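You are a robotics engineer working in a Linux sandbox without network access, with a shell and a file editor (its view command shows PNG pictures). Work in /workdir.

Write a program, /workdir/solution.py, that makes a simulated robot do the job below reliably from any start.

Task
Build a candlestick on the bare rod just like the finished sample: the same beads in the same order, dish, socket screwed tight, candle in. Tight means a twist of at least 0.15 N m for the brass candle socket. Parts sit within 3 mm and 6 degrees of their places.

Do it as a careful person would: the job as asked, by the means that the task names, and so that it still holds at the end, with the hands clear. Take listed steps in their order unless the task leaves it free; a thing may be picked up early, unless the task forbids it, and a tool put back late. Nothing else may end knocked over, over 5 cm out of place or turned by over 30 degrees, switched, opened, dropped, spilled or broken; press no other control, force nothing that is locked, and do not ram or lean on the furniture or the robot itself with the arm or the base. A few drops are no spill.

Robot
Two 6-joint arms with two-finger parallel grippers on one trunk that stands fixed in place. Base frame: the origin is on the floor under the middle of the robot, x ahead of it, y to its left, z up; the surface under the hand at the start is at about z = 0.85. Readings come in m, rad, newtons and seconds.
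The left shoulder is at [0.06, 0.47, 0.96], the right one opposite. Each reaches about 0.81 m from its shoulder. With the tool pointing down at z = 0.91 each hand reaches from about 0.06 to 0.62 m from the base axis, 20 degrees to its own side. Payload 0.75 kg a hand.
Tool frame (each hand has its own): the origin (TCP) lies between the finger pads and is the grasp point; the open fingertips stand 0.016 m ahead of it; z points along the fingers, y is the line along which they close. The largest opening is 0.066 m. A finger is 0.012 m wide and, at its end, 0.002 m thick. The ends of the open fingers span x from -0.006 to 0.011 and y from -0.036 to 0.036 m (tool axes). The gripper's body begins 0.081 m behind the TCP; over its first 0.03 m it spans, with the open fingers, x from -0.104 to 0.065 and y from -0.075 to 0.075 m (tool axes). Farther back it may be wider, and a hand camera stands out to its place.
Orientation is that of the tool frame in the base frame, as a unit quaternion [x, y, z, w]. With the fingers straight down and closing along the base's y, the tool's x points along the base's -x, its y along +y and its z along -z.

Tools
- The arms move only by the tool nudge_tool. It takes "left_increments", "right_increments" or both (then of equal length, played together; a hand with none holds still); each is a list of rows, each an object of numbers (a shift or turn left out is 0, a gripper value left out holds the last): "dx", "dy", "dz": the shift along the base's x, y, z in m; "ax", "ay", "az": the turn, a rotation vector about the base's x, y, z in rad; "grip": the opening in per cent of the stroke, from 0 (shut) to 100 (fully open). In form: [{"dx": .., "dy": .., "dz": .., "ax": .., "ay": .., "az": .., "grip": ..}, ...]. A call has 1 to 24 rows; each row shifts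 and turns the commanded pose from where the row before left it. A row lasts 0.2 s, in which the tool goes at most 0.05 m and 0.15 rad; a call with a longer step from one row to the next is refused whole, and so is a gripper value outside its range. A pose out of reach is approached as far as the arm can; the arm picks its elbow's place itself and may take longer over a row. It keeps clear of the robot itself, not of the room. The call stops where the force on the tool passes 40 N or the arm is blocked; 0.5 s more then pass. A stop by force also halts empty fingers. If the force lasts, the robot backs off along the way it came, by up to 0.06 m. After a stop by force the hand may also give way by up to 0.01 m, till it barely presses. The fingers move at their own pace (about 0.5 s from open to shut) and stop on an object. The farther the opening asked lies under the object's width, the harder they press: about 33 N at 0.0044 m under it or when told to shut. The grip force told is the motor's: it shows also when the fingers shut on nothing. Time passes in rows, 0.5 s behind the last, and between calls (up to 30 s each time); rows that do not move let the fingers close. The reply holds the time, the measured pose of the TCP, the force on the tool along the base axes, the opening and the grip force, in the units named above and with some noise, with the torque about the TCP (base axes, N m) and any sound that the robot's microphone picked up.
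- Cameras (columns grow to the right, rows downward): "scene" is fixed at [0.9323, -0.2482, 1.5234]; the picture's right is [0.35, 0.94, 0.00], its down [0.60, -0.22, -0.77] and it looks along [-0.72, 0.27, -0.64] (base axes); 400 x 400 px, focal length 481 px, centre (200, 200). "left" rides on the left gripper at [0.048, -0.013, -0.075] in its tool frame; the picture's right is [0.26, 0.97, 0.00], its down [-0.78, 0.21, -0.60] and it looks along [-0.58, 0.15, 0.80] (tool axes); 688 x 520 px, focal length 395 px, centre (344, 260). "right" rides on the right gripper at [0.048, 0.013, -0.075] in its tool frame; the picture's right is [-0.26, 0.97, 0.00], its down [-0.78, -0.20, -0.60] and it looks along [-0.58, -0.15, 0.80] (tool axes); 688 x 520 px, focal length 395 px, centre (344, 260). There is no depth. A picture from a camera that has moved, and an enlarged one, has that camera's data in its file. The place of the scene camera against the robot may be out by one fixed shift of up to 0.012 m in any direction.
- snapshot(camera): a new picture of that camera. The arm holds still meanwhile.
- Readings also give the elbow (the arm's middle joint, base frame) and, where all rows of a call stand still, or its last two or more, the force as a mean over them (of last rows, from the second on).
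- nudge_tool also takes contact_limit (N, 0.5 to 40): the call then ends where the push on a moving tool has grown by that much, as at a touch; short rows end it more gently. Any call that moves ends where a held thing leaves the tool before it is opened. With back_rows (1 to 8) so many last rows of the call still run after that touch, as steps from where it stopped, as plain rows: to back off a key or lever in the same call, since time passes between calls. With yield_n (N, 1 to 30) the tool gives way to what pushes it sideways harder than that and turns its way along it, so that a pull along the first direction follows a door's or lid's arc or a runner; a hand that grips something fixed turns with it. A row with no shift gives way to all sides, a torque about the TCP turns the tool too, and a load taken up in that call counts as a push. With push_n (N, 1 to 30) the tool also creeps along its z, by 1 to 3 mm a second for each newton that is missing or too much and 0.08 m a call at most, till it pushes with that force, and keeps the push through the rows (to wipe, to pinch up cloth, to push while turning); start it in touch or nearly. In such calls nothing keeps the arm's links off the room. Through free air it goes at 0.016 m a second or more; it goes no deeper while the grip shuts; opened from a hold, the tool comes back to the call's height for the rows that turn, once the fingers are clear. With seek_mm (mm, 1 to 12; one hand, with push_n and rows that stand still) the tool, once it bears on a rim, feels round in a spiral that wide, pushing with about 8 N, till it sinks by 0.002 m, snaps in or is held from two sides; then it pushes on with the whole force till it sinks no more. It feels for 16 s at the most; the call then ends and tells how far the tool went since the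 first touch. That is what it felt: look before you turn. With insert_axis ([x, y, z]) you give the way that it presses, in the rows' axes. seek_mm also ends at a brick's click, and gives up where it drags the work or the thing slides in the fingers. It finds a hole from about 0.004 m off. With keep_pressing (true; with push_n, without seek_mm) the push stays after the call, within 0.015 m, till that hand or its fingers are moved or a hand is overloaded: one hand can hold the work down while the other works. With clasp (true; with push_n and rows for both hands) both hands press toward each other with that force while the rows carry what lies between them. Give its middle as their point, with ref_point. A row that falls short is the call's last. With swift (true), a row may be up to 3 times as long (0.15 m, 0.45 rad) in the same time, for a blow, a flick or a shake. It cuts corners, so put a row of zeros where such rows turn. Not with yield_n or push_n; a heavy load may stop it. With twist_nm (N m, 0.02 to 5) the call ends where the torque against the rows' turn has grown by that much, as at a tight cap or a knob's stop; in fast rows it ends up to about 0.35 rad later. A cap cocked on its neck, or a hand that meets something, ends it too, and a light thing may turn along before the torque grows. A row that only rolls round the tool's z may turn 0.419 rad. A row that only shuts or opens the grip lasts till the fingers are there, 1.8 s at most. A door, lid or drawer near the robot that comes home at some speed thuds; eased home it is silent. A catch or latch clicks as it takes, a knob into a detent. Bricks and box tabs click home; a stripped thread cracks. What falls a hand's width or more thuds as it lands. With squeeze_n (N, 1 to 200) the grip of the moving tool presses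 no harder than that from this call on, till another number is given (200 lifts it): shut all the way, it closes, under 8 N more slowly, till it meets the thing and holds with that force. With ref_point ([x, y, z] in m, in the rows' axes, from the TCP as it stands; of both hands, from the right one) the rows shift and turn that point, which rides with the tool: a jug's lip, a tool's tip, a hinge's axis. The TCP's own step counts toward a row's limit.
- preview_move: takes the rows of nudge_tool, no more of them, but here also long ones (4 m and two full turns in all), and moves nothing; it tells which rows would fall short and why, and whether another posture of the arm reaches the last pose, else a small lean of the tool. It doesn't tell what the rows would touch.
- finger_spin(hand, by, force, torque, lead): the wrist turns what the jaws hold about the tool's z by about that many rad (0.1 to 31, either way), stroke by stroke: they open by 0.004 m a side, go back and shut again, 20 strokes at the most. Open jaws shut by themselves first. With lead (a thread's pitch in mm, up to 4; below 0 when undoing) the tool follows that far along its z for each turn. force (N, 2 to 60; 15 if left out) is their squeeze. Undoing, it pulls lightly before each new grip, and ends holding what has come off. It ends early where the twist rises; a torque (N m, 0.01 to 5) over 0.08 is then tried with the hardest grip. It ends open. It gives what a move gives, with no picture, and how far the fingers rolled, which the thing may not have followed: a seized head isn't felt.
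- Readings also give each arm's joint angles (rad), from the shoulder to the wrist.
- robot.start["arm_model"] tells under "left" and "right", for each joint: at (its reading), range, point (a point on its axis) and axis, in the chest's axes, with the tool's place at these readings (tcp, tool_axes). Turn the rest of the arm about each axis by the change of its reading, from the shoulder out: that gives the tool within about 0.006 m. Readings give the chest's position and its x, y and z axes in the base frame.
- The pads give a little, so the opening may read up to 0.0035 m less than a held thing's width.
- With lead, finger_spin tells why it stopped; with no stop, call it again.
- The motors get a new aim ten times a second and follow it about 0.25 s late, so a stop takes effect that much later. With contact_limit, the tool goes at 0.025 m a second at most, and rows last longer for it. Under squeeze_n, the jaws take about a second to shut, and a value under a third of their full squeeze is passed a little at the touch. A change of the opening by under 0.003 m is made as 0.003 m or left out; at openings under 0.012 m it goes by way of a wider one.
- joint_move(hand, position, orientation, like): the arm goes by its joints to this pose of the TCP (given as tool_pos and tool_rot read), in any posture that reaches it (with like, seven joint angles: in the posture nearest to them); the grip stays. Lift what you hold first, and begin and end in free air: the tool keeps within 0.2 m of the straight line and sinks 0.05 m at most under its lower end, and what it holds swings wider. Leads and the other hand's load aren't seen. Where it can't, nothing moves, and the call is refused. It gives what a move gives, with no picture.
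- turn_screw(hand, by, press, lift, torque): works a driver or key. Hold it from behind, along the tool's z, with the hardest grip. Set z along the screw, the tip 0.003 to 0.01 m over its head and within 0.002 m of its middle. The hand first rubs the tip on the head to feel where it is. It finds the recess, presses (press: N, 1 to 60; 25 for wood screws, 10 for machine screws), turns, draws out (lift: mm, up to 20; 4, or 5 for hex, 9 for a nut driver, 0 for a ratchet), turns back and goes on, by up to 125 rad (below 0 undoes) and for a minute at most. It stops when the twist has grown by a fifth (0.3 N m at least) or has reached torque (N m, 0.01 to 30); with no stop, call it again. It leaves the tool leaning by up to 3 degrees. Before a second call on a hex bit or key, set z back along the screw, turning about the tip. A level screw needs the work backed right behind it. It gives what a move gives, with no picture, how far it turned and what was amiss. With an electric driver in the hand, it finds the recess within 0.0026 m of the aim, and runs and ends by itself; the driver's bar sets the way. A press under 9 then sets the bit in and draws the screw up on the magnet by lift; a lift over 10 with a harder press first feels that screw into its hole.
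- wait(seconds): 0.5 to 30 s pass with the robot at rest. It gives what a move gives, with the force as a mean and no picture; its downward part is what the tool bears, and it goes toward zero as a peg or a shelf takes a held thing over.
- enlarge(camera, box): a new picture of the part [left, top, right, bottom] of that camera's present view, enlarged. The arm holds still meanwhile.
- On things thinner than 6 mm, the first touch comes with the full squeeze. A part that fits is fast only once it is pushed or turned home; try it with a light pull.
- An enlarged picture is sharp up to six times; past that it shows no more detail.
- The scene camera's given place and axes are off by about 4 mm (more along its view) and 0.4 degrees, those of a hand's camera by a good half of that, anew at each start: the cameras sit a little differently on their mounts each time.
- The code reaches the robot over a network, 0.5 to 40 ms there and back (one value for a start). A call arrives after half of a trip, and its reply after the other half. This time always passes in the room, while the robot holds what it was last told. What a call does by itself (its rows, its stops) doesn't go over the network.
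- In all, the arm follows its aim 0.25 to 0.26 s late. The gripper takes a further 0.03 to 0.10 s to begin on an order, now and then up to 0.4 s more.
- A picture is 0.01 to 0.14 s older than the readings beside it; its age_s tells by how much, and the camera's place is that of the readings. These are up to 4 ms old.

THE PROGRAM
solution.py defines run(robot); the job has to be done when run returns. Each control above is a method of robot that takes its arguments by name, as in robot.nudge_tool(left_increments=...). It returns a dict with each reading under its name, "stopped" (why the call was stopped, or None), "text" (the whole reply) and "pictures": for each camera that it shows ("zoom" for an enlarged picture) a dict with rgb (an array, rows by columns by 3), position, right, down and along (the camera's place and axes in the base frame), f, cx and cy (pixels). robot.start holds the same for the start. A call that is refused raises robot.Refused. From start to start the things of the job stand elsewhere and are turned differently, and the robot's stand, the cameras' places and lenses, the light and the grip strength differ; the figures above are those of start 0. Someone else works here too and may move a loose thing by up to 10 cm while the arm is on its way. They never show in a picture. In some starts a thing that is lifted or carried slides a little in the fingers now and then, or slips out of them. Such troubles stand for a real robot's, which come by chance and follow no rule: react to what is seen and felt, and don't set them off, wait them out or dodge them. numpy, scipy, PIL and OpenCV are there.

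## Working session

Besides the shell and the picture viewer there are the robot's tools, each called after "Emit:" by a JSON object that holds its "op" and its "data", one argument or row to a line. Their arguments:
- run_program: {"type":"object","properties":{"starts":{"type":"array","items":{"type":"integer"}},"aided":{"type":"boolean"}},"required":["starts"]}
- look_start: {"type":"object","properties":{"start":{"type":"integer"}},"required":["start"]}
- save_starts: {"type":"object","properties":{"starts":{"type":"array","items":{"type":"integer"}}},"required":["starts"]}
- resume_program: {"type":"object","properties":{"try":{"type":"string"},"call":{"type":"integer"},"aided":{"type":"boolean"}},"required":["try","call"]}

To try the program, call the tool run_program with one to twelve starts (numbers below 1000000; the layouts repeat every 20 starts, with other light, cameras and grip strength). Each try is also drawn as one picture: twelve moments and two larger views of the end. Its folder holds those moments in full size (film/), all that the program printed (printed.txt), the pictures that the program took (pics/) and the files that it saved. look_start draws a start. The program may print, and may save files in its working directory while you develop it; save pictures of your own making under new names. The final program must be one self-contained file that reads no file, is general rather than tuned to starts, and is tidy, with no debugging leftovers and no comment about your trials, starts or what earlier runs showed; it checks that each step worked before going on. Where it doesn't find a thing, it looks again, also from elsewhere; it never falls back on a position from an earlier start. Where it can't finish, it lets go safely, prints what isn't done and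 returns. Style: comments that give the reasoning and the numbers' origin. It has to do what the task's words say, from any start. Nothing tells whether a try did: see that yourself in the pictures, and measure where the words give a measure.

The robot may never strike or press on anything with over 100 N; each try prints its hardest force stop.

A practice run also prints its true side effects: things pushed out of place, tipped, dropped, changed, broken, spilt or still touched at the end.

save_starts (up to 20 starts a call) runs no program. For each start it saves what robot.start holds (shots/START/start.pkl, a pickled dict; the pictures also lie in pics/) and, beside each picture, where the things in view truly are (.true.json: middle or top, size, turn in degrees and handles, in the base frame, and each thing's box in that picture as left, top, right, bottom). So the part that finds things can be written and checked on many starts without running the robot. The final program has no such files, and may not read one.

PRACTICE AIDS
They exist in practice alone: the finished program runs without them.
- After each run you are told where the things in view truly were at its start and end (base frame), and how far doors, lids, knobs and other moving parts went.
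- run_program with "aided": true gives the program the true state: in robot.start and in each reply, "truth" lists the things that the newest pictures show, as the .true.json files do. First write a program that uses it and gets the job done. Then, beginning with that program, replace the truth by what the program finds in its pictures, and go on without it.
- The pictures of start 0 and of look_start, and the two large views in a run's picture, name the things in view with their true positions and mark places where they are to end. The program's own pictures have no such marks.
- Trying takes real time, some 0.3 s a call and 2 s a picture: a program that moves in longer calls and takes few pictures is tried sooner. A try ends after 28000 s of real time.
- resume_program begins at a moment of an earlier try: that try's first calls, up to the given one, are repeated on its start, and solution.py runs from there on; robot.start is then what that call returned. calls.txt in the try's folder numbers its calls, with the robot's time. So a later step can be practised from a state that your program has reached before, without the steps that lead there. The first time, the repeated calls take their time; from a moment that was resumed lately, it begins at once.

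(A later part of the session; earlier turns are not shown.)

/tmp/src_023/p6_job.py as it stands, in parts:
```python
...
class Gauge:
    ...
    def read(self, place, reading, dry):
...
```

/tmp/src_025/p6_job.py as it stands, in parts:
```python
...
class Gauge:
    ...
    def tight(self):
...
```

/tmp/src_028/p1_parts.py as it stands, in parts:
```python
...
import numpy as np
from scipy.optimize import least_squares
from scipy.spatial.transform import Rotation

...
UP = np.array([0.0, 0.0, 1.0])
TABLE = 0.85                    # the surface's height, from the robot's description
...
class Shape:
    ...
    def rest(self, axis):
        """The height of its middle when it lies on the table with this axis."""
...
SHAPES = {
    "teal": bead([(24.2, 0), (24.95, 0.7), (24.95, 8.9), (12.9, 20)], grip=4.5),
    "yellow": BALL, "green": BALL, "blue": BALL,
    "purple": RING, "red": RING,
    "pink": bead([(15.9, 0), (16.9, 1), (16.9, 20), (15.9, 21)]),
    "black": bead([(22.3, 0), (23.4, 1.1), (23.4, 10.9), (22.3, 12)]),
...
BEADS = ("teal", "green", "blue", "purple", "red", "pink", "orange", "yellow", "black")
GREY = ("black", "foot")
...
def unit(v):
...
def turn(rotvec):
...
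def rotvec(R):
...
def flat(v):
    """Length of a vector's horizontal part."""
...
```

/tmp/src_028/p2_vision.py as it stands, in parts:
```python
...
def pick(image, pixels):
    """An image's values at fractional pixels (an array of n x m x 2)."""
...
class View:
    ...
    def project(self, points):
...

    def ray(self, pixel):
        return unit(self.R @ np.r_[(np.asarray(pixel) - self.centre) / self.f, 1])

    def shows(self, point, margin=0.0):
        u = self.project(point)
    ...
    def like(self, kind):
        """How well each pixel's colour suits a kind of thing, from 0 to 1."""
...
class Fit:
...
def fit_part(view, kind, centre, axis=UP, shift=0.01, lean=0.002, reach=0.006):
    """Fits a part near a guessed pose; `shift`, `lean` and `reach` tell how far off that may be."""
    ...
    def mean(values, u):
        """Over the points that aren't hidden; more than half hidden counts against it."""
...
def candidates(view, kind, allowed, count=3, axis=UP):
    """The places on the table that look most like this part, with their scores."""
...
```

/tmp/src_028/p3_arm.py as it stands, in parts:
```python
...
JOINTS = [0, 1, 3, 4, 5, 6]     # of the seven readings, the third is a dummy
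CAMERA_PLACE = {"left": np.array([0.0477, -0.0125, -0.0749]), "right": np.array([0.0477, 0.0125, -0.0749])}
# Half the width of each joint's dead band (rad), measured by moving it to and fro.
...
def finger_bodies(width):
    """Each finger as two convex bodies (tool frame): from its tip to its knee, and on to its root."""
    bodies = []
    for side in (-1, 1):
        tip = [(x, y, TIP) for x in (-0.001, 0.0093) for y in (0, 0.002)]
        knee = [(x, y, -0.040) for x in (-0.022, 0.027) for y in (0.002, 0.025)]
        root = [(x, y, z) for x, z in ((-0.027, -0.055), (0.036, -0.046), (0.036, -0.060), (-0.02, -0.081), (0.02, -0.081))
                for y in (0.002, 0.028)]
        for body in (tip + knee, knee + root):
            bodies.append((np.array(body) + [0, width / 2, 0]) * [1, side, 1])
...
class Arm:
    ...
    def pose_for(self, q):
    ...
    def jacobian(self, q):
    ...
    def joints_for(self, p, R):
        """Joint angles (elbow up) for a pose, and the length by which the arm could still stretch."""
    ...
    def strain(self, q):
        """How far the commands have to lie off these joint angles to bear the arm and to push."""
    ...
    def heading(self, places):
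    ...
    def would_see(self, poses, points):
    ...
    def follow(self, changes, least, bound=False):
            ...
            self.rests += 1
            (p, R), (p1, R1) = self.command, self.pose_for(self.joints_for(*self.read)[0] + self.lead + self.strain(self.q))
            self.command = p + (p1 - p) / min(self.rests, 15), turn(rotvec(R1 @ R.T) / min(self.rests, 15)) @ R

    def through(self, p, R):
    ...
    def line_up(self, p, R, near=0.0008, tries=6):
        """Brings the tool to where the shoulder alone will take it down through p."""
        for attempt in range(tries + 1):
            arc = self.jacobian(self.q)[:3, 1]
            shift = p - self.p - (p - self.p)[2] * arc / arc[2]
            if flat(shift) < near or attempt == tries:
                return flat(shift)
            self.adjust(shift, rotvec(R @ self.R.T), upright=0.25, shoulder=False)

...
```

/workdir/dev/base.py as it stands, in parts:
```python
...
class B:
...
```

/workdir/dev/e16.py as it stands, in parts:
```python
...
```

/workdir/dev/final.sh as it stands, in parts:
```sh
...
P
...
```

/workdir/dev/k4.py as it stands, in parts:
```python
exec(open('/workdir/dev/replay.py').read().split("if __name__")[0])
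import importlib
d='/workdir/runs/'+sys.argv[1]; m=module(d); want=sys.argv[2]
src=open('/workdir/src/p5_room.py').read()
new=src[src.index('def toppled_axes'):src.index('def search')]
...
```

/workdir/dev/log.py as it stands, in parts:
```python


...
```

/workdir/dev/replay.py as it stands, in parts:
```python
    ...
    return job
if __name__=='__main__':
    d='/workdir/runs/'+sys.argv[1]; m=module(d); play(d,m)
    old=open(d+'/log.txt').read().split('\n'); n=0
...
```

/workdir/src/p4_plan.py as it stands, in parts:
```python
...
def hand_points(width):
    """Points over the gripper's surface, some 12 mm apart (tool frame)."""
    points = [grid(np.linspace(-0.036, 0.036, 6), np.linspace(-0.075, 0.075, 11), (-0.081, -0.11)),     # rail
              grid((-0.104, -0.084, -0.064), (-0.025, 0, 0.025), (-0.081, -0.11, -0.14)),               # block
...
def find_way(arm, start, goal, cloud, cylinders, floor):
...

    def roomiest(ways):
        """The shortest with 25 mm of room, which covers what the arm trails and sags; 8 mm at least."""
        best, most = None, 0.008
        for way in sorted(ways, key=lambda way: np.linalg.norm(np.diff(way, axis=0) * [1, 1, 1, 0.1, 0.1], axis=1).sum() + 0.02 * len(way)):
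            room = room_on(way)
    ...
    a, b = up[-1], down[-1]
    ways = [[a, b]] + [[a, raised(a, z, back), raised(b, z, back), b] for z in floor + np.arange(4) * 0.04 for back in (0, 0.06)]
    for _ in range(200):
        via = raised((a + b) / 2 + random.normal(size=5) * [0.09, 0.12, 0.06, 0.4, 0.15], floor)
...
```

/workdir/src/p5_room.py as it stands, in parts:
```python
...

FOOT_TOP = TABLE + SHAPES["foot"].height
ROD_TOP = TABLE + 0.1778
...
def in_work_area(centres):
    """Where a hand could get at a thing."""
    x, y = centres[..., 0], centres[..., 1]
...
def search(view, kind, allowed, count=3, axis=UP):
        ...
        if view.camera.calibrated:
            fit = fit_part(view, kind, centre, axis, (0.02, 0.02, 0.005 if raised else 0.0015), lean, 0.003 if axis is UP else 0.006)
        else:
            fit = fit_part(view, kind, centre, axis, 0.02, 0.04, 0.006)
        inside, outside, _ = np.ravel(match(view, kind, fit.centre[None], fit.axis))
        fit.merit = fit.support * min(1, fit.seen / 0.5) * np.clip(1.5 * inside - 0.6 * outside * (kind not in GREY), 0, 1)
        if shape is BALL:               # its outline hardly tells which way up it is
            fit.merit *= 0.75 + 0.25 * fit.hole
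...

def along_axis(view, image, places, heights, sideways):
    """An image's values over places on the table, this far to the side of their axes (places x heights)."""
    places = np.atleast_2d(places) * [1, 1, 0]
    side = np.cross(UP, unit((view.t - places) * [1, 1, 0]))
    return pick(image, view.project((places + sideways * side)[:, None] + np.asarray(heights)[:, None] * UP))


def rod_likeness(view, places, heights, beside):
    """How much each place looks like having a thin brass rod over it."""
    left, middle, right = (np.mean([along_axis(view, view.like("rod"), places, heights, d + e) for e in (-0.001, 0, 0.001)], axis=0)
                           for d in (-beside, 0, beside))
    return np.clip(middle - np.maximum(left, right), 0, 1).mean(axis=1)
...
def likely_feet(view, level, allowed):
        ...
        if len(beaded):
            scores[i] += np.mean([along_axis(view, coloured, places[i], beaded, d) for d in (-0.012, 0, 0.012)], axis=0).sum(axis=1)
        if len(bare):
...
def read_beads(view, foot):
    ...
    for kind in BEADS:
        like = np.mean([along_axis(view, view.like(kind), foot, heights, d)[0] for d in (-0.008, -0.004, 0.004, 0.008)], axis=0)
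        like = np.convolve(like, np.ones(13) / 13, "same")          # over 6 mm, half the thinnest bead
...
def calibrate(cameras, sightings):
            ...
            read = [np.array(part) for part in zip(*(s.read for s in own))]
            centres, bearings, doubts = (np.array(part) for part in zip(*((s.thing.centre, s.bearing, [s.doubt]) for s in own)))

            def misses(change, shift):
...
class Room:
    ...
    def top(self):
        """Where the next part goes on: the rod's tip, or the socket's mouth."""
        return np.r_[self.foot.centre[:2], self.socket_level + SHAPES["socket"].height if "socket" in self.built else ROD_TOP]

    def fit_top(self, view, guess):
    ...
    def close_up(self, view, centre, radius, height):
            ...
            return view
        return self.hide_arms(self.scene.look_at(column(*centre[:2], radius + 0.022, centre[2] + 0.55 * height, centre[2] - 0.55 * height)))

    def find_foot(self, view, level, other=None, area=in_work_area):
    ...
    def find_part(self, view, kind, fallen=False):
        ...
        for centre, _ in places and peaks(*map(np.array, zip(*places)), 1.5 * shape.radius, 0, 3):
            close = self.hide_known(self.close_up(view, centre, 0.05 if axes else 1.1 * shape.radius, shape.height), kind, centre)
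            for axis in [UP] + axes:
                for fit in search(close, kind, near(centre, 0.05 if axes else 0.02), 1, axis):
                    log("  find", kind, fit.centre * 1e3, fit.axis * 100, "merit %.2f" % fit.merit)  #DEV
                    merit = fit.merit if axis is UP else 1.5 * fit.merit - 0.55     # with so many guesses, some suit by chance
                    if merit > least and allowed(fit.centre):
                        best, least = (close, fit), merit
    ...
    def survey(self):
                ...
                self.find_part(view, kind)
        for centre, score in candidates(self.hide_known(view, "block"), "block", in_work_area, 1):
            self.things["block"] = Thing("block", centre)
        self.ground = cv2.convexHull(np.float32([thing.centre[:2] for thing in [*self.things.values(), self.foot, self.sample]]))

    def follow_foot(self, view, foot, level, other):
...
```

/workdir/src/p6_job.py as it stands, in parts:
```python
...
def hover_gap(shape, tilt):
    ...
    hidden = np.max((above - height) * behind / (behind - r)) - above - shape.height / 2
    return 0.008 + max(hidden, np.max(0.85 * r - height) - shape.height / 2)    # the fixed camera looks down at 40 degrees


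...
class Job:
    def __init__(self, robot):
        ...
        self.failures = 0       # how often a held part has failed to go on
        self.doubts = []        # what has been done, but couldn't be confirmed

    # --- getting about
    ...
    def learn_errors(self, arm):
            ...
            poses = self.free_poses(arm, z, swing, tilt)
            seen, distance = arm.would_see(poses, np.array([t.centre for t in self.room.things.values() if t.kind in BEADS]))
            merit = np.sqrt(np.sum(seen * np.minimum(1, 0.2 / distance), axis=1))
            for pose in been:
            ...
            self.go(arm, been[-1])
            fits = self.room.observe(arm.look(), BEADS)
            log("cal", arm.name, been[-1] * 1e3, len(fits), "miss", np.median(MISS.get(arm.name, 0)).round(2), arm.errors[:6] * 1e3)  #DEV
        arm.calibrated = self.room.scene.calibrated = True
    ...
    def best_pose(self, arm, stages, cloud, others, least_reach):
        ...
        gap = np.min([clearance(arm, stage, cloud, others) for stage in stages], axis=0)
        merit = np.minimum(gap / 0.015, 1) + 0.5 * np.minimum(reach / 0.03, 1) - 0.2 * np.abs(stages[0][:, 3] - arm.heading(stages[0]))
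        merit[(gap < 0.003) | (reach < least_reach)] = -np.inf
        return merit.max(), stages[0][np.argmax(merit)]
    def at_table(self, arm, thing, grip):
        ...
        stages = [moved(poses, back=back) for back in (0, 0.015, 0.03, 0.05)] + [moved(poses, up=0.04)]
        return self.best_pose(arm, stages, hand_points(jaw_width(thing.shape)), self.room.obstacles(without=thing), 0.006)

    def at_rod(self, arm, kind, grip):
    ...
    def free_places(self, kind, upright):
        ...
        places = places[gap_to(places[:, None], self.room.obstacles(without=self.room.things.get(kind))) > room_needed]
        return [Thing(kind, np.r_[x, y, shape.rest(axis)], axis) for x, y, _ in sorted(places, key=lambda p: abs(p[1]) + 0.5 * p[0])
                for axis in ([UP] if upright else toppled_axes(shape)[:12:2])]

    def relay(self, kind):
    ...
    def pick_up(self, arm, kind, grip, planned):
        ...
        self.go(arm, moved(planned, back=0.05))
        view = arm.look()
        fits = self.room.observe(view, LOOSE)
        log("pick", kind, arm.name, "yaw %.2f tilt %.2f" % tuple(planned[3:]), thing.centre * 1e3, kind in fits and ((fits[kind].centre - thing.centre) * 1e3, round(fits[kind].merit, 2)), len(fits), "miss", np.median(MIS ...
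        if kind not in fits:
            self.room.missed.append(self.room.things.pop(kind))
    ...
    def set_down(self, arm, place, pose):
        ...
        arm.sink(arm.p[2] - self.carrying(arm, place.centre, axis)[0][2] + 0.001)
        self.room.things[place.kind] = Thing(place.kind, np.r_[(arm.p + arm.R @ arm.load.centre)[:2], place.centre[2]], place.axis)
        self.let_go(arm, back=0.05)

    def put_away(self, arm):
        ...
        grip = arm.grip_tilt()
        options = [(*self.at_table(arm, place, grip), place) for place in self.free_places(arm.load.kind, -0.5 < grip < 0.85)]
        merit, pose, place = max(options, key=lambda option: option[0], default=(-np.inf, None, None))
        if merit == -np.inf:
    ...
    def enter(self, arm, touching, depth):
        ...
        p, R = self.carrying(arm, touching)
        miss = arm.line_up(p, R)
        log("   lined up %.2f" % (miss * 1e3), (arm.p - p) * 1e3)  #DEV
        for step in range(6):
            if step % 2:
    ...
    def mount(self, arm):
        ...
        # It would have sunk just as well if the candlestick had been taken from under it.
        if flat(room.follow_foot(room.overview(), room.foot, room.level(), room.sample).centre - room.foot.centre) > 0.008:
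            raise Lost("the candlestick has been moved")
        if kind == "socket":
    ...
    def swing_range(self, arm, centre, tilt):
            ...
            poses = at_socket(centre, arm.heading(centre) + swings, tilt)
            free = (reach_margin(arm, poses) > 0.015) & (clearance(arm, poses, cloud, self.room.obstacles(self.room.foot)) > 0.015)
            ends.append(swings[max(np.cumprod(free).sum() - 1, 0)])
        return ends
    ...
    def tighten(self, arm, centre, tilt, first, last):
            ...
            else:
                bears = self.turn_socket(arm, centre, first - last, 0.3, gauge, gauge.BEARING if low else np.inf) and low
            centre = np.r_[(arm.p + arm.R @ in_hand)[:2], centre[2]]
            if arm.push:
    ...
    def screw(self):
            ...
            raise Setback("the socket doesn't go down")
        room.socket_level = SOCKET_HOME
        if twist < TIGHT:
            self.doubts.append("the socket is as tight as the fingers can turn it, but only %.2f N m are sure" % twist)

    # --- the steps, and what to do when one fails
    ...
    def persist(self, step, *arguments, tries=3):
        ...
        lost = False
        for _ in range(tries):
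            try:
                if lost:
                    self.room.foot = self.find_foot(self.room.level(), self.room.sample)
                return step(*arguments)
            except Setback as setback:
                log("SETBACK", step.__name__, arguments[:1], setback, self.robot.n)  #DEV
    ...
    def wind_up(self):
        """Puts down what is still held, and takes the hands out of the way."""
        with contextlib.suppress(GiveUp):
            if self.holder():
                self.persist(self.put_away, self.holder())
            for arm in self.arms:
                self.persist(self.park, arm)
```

```bash
cd /workdir; cp -r src /tmp/src_029; cat > src/p0_head.py <<'E'
"""Builds a candlestick like the sample: beads, dish, socket screwed tight, candle.

1. The fixed camera finds the things on the table, by colour and by their fitted outlines.
2. The arms' readings are off by more than a bead's hole allows. So each hand looks at the
   beads from several postures, and the errors of both arms and all cameras are solved for.
3. A hand camera reads the order of the beads from the sample.
4. Each part is looked at again, picked up, measured in the fingers against the rod's tip,
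   lowered on, and then seen to sit in its place.
5. One hand holds the foot down while the other screws the socket on in strokes, till the
   wrist's readings prove the twist.

A step that fails is begun anew from a fresh look, with the part wherever it has got to.
Lengths are in m, angles in rad and forces in N, unless said otherwise.
"""
E
python3 - <<'E'
def sub(f,a,b):
    f='/workdir/src/'+f; s=open(f).read(); assert s.count(a)==1,(f,a,s.count(a)); open(f,'w').write(s.replace(a,b))
P,V,A,L,R,J,U='p1_parts.py','p2_vision.py','p3_arm.py','p4_plan.py','p5_room.py','p6_job.py','p7_run.py'
sub(P,'from scipy.optimize import least_squares\n','')
sub(V,'''    def ray(self, pixel):
        return unit(self.R @ np.r_[(np.asarray(pixel) - self.centre) / self.f, 1])

''','')
sub(A,'''        root = [(x, y, z) for x, z in ((-0.027, -0.055), (0.036, -0.046), (0.036, -0.060), (-0.02, -0.081), (0.02, -0.081))
                for y in (0.002, 0.028)]
''','''        root = [(x, y, z) for y in (0.002, 0.028)
                for x, z in ((-0.027, -0.055), (0.036, -0.046), (0.036, -0.060), (-0.02, -0.081), (0.02, -0.081))]
''')
sub(A,'''    """Each finger as two convex bodies (tool frame): from its tip to its knee, and on to its root."""
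''','''    """Each finger as two convex bodies (tool frame): from its tip to its knee, and on to its root.

    The corners are fitted to the fingers' outlines in the hands' pictures.
    """
''')
sub(A,'''            (p, R), (p1, R1) = self.command, self.pose_for(self.joints_for(*self.read)[0] + self.lead + self.strain(self.q))
            self.command = p + (p1 - p) / min(self.rests, 15), turn(rotvec(R1 @ R.T) / min(self.rests, 15)) @ R
''','''            (p, R), count = self.command, min(self.rests, 15)
            p1, R1 = self.pose_for(self.joints_for(*self.read)[0] + self.lead + self.strain(self.q))
            self.command = p + (p1 - p) / count, turn(rotvec(R1 @ R.T) / count) @ R
''')
sub(A,'''CAMERA_PLACE = {''','''# The hands' cameras in the tool's frame: the described places, to a tenth of a millimetre.
CAMERA_PLACE = {''')
sub(L,'''    def roomiest(ways):
''','''    def length(way):
        return np.linalg.norm(np.diff(way, axis=0) * [1, 1, 1, 0.1, 0.1], axis=1).sum() + 0.02 * len(way)

    def roomiest(ways):
''')
sub(L,'sorted(ways, key=lambda way: np.linalg.norm(np.diff(way, axis=0) * [1, 1, 1, 0.1, 0.1], axis=1).sum() + 0.02 * len(way))','sorted(ways, key=length)')
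sub(L,'''raised(b, z, back), b] for z in floor''','''raised(b, z, back), b]
                       for z in floor''')
sub(L,'''(tool frame)."""
    points = [grid''','''(tool frame), by its described sizes."""
    points = [grid''')
sub(R,'''            fit = fit_part(view, kind, centre, axis, (0.02, 0.02, 0.005 if raised else 0.0015), lean, 0.003 if axis is UP else 0.006)
''','''            shift = (0.02, 0.02, 0.005 if raised else 0.0015)
            fit = fit_part(view, kind, centre, axis, shift, lean, 0.003 if axis is UP else 0.006)
''')
sub(R,'''        fit.merit = fit.support * min(1, fit.seen / 0.5) * np.clip(1.5 * inside - 0.6 * outside * (kind not in GREY), 0, 1)
''','''        colour = np.clip(1.5 * inside - 0.6 * outside * (kind not in GREY), 0, 1)
        fit.merit = fit.support * min(1, fit.seen / 0.5) * colour
''')
sub(R,'''def along_axis(view, image, places, heights, sideways):
    """An image's values over places on the table, this far to the side of their axes (places x heights)."""
''','''def along_axis(view, image, places, heights, offsets):
    """An image's values over places on the table (places x heights), averaged over offsets to the side."""
''')
sub(R,'''    return pick(image, view.project((places + sideways * side)[:, None] + np.asarray(heights)[:, None] * UP))
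''','''    return np.mean([pick(image, view.project((places + offset * side)[:, None] + heights[:, None] * UP))
                    for offset in offsets], axis=0)
''')
sub(R,'''(np.mean([along_axis(view, view.like("rod"), places, heights, d + e) for e in (-0.001, 0, 0.001)], axis=0)
''','''(along_axis(view, view.like("rod"), places, heights, (d - 0.001, d, d + 0.001))
''')
sub(R,'np.mean([along_axis(view, coloured, places[i], beaded, d) for d in (-0.012, 0, 0.012)], axis=0).sum(axis=1)','along_axis(view, coloured, places[i], beaded, (-0.012, 0, 0.012)).sum(axis=1)')
sub(R,'np.mean([along_axis(view, view.like(kind), foot, heights, d)[0] for d in (-0.008, -0.004, 0.004, 0.008)], axis=0)','along_axis(view, view.like(kind), foot, heights, (-0.008, -0.004, 0.004, 0.008))[0]')
sub(R,'''            centres, bearings, doubts = (np.array(part) for part in zip(*((s.thing.centre, s.bearing, [s.doubt]) for s in own)))
''','''            centres, bearings, doubts = map(np.array, zip(*((s.thing.centre, s.bearing, [s.doubt]) for s in own)))
''')
sub(R,'''        return np.r_[self.foot.centre[:2], self.socket_level + SHAPES["socket"].height if "socket" in self.built else ROD_TOP]
''','''        height = self.socket_level + SHAPES["socket"].height if "socket" in self.built else ROD_TOP
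        return np.r_[self.foot.centre[:2], height]
''')
sub(R,'''        return self.hide_arms(self.scene.look_at(column(*centre[:2], radius + 0.022, centre[2] + 0.55 * height, centre[2] - 0.55 * height)))
''','''        around = column(*centre[:2], radius + 0.022, centre[2] + 0.55 * height, centre[2] - 0.55 * height)
        return self.hide_arms(self.scene.look_at(around))
''')
sub(R,'''            close = self.hide_known(self.close_up(view, centre, 0.05 if axes else 1.1 * shape.radius, shape.height), kind, centre)
''','''            close = self.close_up(view, centre, 0.05 if axes else 1.1 * shape.radius, shape.height)
            self.hide_known(close, kind, centre)
''')
sub(R,'''                    merit = fit.merit if axis is UP else 1.5 * fit.merit - 0.55     # with so many guesses, some suit by chance
''','''                    # Among so many toppled poses some suit by chance, so they have to suit better.
                    merit = fit.merit if axis is UP else 1.5 * fit.merit - 0.55
''')
sub(R,'''        self.ground = cv2.convexHull(np.float32([thing.centre[:2] for thing in [*self.things.values(), self.foot, self.sample]]))
''','''        found = [*self.things.values(), self.foot, self.sample]
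        self.ground = cv2.convexHull(np.float32([thing.centre[:2] for thing in found]))
''')
sub(R,'for centre, score in candidates(self.hide_known(view, "block")','for centre, _ in candidates(self.hide_known(view, "block")')
sub(R,'''FOOT_TOP = TABLE''','''# The heights of the rod and the sample are measured in pictures, like the parts' sizes.
FOOT_TOP = TABLE''')
sub(R,'''    """Where a hand could get at a thing."""''','''    """Where a hand could get at a thing: the described reach, and 0.1 m more for a tilted hand."""''')
sub(J,'''    return 0.008 + max(hidden, np.max(0.85 * r - height) - shape.height / 2)    # the fixed camera looks down at 40 degrees
''','''    hidden_from_afar = np.max(0.85 * r - height) - shape.height / 2     # the fixed camera looks down at 40 degrees
    return 0.008 + max(hidden, hidden_from_afar)
''')
sub(J,'''            seen, distance = arm.would_see(poses, np.array([t.centre for t in self.room.things.values() if t.kind in BEADS]))
''','''            beads = [thing.centre for thing in self.room.things.values() if thing.kind in BEADS]
            seen, distance = arm.would_see(poses, np.array(beads))
''')
sub(J,'''            fits = self.room.observe(arm.look(), BEADS)
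''','''            self.room.observe(arm.look(), BEADS)
''')
sub(J,'been[-1] * 1e3, len(fits), "miss"','been[-1] * 1e3, "miss"')
sub(J,'''        merit = np.minimum(gap / 0.015, 1) + 0.5 * np.minimum(reach / 0.03, 1) - 0.2 * np.abs(stages[0][:, 3] - arm.heading(stages[0]))
''','''        swing = np.abs(stages[0][:, 3] - arm.heading(stages[0]))
        # 15 mm of room and 30 mm of spare reach are plenty; 3 mm of room cover the calibration's error.
        merit = np.minimum(gap / 0.015, 1) + 0.5 * np.minimum(reach / 0.03, 1) - 0.2 * swing
''')
sub(J,'''        return self.best_pose(arm, stages, hand_points(jaw_width(thing.shape)), self.room.obstacles(without=thing), 0.006)
''','''        cloud = hand_points(jaw_width(thing.shape))
        return self.best_pose(arm, stages, cloud, self.room.obstacles(without=thing), 0.006)
''')
sub(J,'''        return [Thing(kind, np.r_[x, y, shape.rest(axis)], axis) for x, y, _ in sorted(places, key=lambda p: abs(p[1]) + 0.5 * p[0])
''','''        return [Thing(kind, np.r_[x, y, shape.rest(axis)], axis)
                for x, y, _ in sorted(places, key=lambda place: abs(place[1]) + 0.5 * place[0])
''')
sub(J,'''        self.room.things[place.kind] = Thing(place.kind, np.r_[(arm.p + arm.R @ arm.load.centre)[:2], place.centre[2]], place.axis)
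''','''        x, y, _ = arm.p + arm.R @ arm.load.centre
        self.room.things[place.kind] = Thing(place.kind, (x, y, place.centre[2]), place.axis)
''')
sub(J,'''        options = [(*self.at_table(arm, place, grip), place) for place in self.free_places(arm.load.kind, -0.5 < grip < 0.85)]
''','''        places = self.free_places(arm.load.kind, upright=-0.5 < grip < 0.85)
        options = [(*self.at_table(arm, place, grip), place) for place in places]
''')
sub(J,'''        if flat(room.follow_foot(room.overview(), room.foot, room.level(), room.sample).centre - room.foot.centre) > 0.008:
''','''        foot = room.follow_foot(room.overview(), room.foot, room.level(), room.sample)
        if flat(foot.centre - room.foot.centre) > 0.008:
''')
sub(J,'''            free = (reach_margin(arm, poses) > 0.015) & (clearance(arm, poses, cloud, self.room.obstacles(self.room.foot)) > 0.015)
''','''            gaps = clearance(arm, poses, cloud, self.room.obstacles(without=self.room.foot))
            free = (reach_margin(arm, poses) > 0.015) & (gaps > 0.015)
''')
sub(J,'''        view = arm.look()
        fit = max((fit_part(view, "socket", guess, UP, (off, off, off / 2), 0.006, 1.5 * off) for off in (0.003, 0.008)),
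                  key=lambda fit: fit.support)
''','''        """Measures where the socket is on the rod, in a narrow search and a wide one."""
        view = arm.look()
        fits = [fit_part(view, "socket", guess, UP, (off, off, off / 2), 0.006, 1.5 * off) for off in (0.003, 0.008)]
        fit = max(fits, key=lambda fit: fit.support)
''')
sub(J,'''                bears = self.turn_socket(arm, centre, first - last, 0.3, gauge, gauge.BEARING if low else np.inf) and low
''','''                enough = gauge.BEARING if low else np.inf
                bears = self.turn_socket(arm, centre, first - last, 0.3, gauge, enough) and low
''')
sub(J,'''        miss = arm.line_up(p, R)
        log("   lined up %.2f" % (miss * 1e3), (arm.p - p) * 1e3)  #DEV
''','''        arm.line_up(p, R)
        log("   lined up", (arm.p - p) * 1e3)  #DEV
''')
sub(A,'''        for attempt in range(tries + 1):
            arc = self.jacobian(self.q)[:3, 1]
            shift = p - self.p - (p - self.p)[2] * arc / arc[2]
            if flat(shift) < near or attempt == tries:
                return flat(shift)
''','''        for _ in range(tries):
            arc = self.jacobian(self.q)[:3, 1]
            shift = p - self.p - (p - self.p)[2] * arc / arc[2]
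            if flat(shift) < near:
                break
''')
sub(J,'''        with contextlib.suppress(GiveUp):
            if self.holder():
                self.persist(self.put_away, self.holder())
            for arm in self.arms:
                self.persist(self.park, arm)
''','''        for arm in sorted(self.arms, key=lambda arm: arm.load is None):
            with contextlib.suppress(GiveUp):
                if arm.load:
                    self.persist(self.put_away, arm)
            with contextlib.suppress(GiveUp):
                self.persist(self.park, arm)
''')
E
dev/final.sh; awk 'length>120{print NR": "$0}' solution.py; grep -n "finger_bodies" solution.py
```

```text
  2199  14165 110510 solution.py
473:def finger_bodies(width):
646:        for body in finger_bodies(self.width):
673:        return [self.p + body @ self.R.T for body in finger_bodies(self.width) + boxes] + links
827:    for body in finger_bodies(width)[::2]:
831:    for body in finger_bodies(width)[1::2]:
```

```bash
cd /workdir; cat > dev/k5.py <<'E'
"""Replays a recorded try through the present solution.py (final build) and compares the calls."""
exec(open('/workdir/dev/replay.py').read().split("if __name__")[0])
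def flatten(a):
    if isinstance(a,dict): return [x for k in sorted(a) for x in flatten(a[k])]
    if isinstance(a,(list,tuple)): return [x for b in a for x in flatten(b)]
    return [a] if isinstance(a,(int,float)) else []
class Cmp(Replay):
    worst=0
    def __getattr__(s,name):
        g=Replay.__getattr__(s,name)
        def h(**k):
            if s.i<len(s.L):
                a,b=flatten(k),flatten(s.L[s.i]['args'])
                if len(a)!=len(b): print('LEN',s.i,name); raise End()
                if a: s.worst=max(s.worst,np.abs(np.subtract(a,b)).max())
            return g(**k)
        return h
d='/workdir/runs/'+sys.argv[1]; m=module('/workdir'); r=Cmp(d)
try: m.run(r)
except End: print('END early')
print(sys.argv[1],r.i,len(r.L),'worst',r.worst)
E
for s in 18 22 6; do python3 dev/k5.py 029_start$s & done; wait
```

```text
LEN 455 nudge_tool
END early
029_start18 455 960 worst 0
LEN 390 nudge_tool
END early
029_start6 390 761 worst 0
LEN 460 nudge_tool
END early
029_start22 460 854 worst 0
```

```bash
cd /workdir; dev/mk.sh dev/e16.py; sed -i 's/^try: m.run(r)/try: (m._run(m.Rec(r)) if hasattr(m,"Rec") else m.run(r))/' dev/k5.py; for s in 18 22 6; do python3 dev/k5.py 029_start$s & done; wait; grep -n "#DEV" src/p*.py | grep -vE ":\s+(if [^:]*: |for [^:]*: )?log\(" | cut -c1-200
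```

```text
Not confirmed: the socket is as tight as the fingers can turn it, but only 0.13 N m are sure.
029_start18 960 960 worst 0
029_start22 854 854 worst 0
029_start6 761 761 worst 0
src/p3_arm.py:181:        self.force = np.array(reply.get(n + "_mean force", reply[n + "_ft_force"]))  #DEV
src/p5_room.py:231:            if width == 2: log_misses(camera, own, miss)  #DEV
src/p6_job.py:128:        self.twists = twists  #DEV
src/p6_job.py:598:        row = []  #DEV
src/p6_job.py:603:            gauge.twist(); row.append((100 * (gauge.twists[-1] if gauge.idle else arm.twist), arm.force[2]))  #DEV
src/p6_job.py:607:        self.st("  end", arm, centre, arm.pose()[4])  #DEV
src/p6_job.py:657:        view = arm.look(); view.block(column(*room.foot.centre[:2], 0.025, ROD_TOP, FOOT_TOP)); fit = fit_part(view, "foot", room.foot.centre, UP, 0.004, 0.01, 0.006); log("   foot s
src/p7_run.py:8:        import traceback; log(traceback.format_exc())  #DEV
```

```bash
cd /workdir; sed -n 208,215p runs/029_start18/calls.txt | cut -c1-250; head -3 runs/029_start18/calls.txt | cut -c1-250; grep -c . runs/029_start18/calls.txt; du -sh runs; df -h /workdir | tail -1; sed -n '/def persist/,$p' src/p6_job.py; cat src/p7_run.py
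```

```text
208 268.2 s nudge_tool
209 268.9 s nudge_tool
210 270.3 s nudge_tool
211 271.3 s wait
212 273.4 s nudge_tool
213 274.4 s wait
214 275.3 s nudge_tool
215 275.4 s snapshot
1 4.1 s nudge_tool
2 8.6 s nudge_tool
3 8.6 s snapshot
960
3.7G	runs
/dev/vda        252G  5.3G   76G   7% /
    def persist(self, step, *arguments, tries=3):
        """Does a step, and begins it anew after a setback."""
        lost = False
        for _ in range(tries):
            try:
                if lost:
                    self.room.foot = self.find_foot(self.room.level(), self.room.sample)
                return step(*arguments)
            except Setback as setback:
                log("SETBACK", step.__name__, arguments[:1], setback, self.robot.n)  #DEV
                reason, lost = str(setback), isinstance(setback, Lost)
                self.clear_hands()
        raise GiveUp(reason)

    def put_on(self, kind):
        """Brings a part to its place from wherever it is, and sees that it sits there."""
        room = self.room
        room.check()
        if self.holder():
            self.failures += 1
            if self.failures % 3 == 0:          # a new grip may do better
                self.put_away(self.holder())
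        if self.holder() or kind in room.things or not self.locate(kind):
            room.built = [other for other in room.built if other != kind]
            self.mount(self.holder() or self.fetch(kind))
            if not self.locate(kind):
                raise Setback("it has fallen off")
        if kind not in room.built:
            room.built.append(kind)
        if kind == "socket":
            self.screw()
        log("DONE", kind, self.robot.n, self.robot.clock)  #DEV

    def build(self):
        self.persist(self.clear_view)
        self.persist(self.survey)
        for arm in self.arms[::-1]:
            self.persist(self.learn_errors, arm)
        self.persist(self.survey)
        self.to_do = self.persist(self.read_order, self.room.sample) + self.to_do[1:]
        for kind in self.to_do:                 # a part that isn't known can't be kept clear of
            if kind not in self.room.things:
                self.persist(self.locate, kind)
        while self.to_do:
            self.persist(self.put_on, self.to_do[0], tries=10)
            self.to_do.pop(0)

    def wind_up(self):
        """Puts down what is still held, and takes the hands out of the way."""
        for arm in sorted(self.arms, key=lambda arm: arm.load is None):
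            with contextlib.suppress(GiveUp):
                if arm.load:
                    self.persist(self.put_away, arm)
            with contextlib.suppress(GiveUp):
                self.persist(self.park, arm)


def run(robot):
    job = Job(robot)
    try:
        job.build()
    except Exception as reason:         # whatever has gone wrong, the hands have to come clear
        import traceback; log(traceback.format_exc())  #DEV
        print("Stopped: %s. Not done: %s." % (reason, ", ".join(map(name_of, job.to_do))))
        job.clear_hands()
    job.wind_up()
    for doubt in job.doubts:
        print("Not confirmed: %s." % doubt)
```

```bash
cd /workdir; python3 - <<'E'
def sub(f,a,b):
    f='/workdir/src/'+f; s=open(f).read(); assert s.count(a)==1,(f,a,s.count(a)); open(f,'w').write(s.replace(a,b))
J,U='p6_job.py','p7_run.py'
sub(J,'''        self.doubts = []        # what has been done, but couldn't be confirmed
''','''        self.twist = None       # the least that the socket has been tightened with
''')
sub(J,'''        room.socket_level = SOCKET_HOME
        if twist < TIGHT:
            self.doubts.append("the socket is as tight as the fingers can turn it, but only %.2f N m are sure" % twist)
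''','''        # The sure twist lies up to 0.05 N m under the true one, so less than this can't be tight.
        if twist < TIGHT - 0.05:
            raise Setback("the socket doesn't get tight")
        room.socket_level, self.twist = SOCKET_HOME, twist
''')
sub(J,'''                reason, lost = str(setback), isinstance(setback, Lost)
''','''                print("Setback: %s." % setback)
                reason, lost = str(setback), isinstance(setback, Lost)
''')
sub(J,'''            self.to_do.pop(0)
''','''            print("The %s is in place." % name_of(self.to_do.pop(0)))
''')
sub(U,'''    for doubt in job.doubts:
        print("Not confirmed: %s." % doubt)
''','''    if job.twist and job.twist >= TIGHT:
        print("The socket is tight: at least %.3f N m." % job.twist)
    elif job.twist:
        print("Not confirmed: the socket is as tight as the fingers can turn it; only %.3f N m are sure." % job.twist)
''')
E
dev/final.sh; awk 'length>120{print NR": "$0}' solution.py; grep -nE "log\(|DEV|truth|start [0-9]|trial" solution.py; sed -n 1,30p solution.py
```

```text
  2203  14218 110841 solution.py
"""Builds a candlestick like the sample: beads, dish, socket screwed tight, candle.

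1. The fixed camera finds the things on the table, by colour and by their fitted outlines.
2. The arms' readings are off by more than a bead's hole allows. So each hand looks at the
   beads from several postures, and the errors of both arms and all cameras are solved for.
3. A hand camera reads the order of the beads from the sample.
4. Each part is looked at again, picked up, measured in the fingers against the rod's tip,
   lowered on, and then seen to sit in its place.
5. One hand holds the foot down while the other screws the socket on in strokes, till the
   wrist's readings prove the twist.

A step that fails is begun anew from a fresh look, with the part wherever it has got to.
Lengths are in m, angles in rad and forces in N, unless said otherwise.
"""

import contextlib
import itertools

import cv2
import numpy as np
from scipy.spatial.transform import Rotation

MM = 0.001
UP = np.array([0.0, 0.0, 1.0])
TABLE = 0.85                    # the surface's height, from the robot's description
HANDS = ("left", "right")


class Setback(Exception):
    """A step didn't work out; it is to be tried anew after a fresh look."""
```

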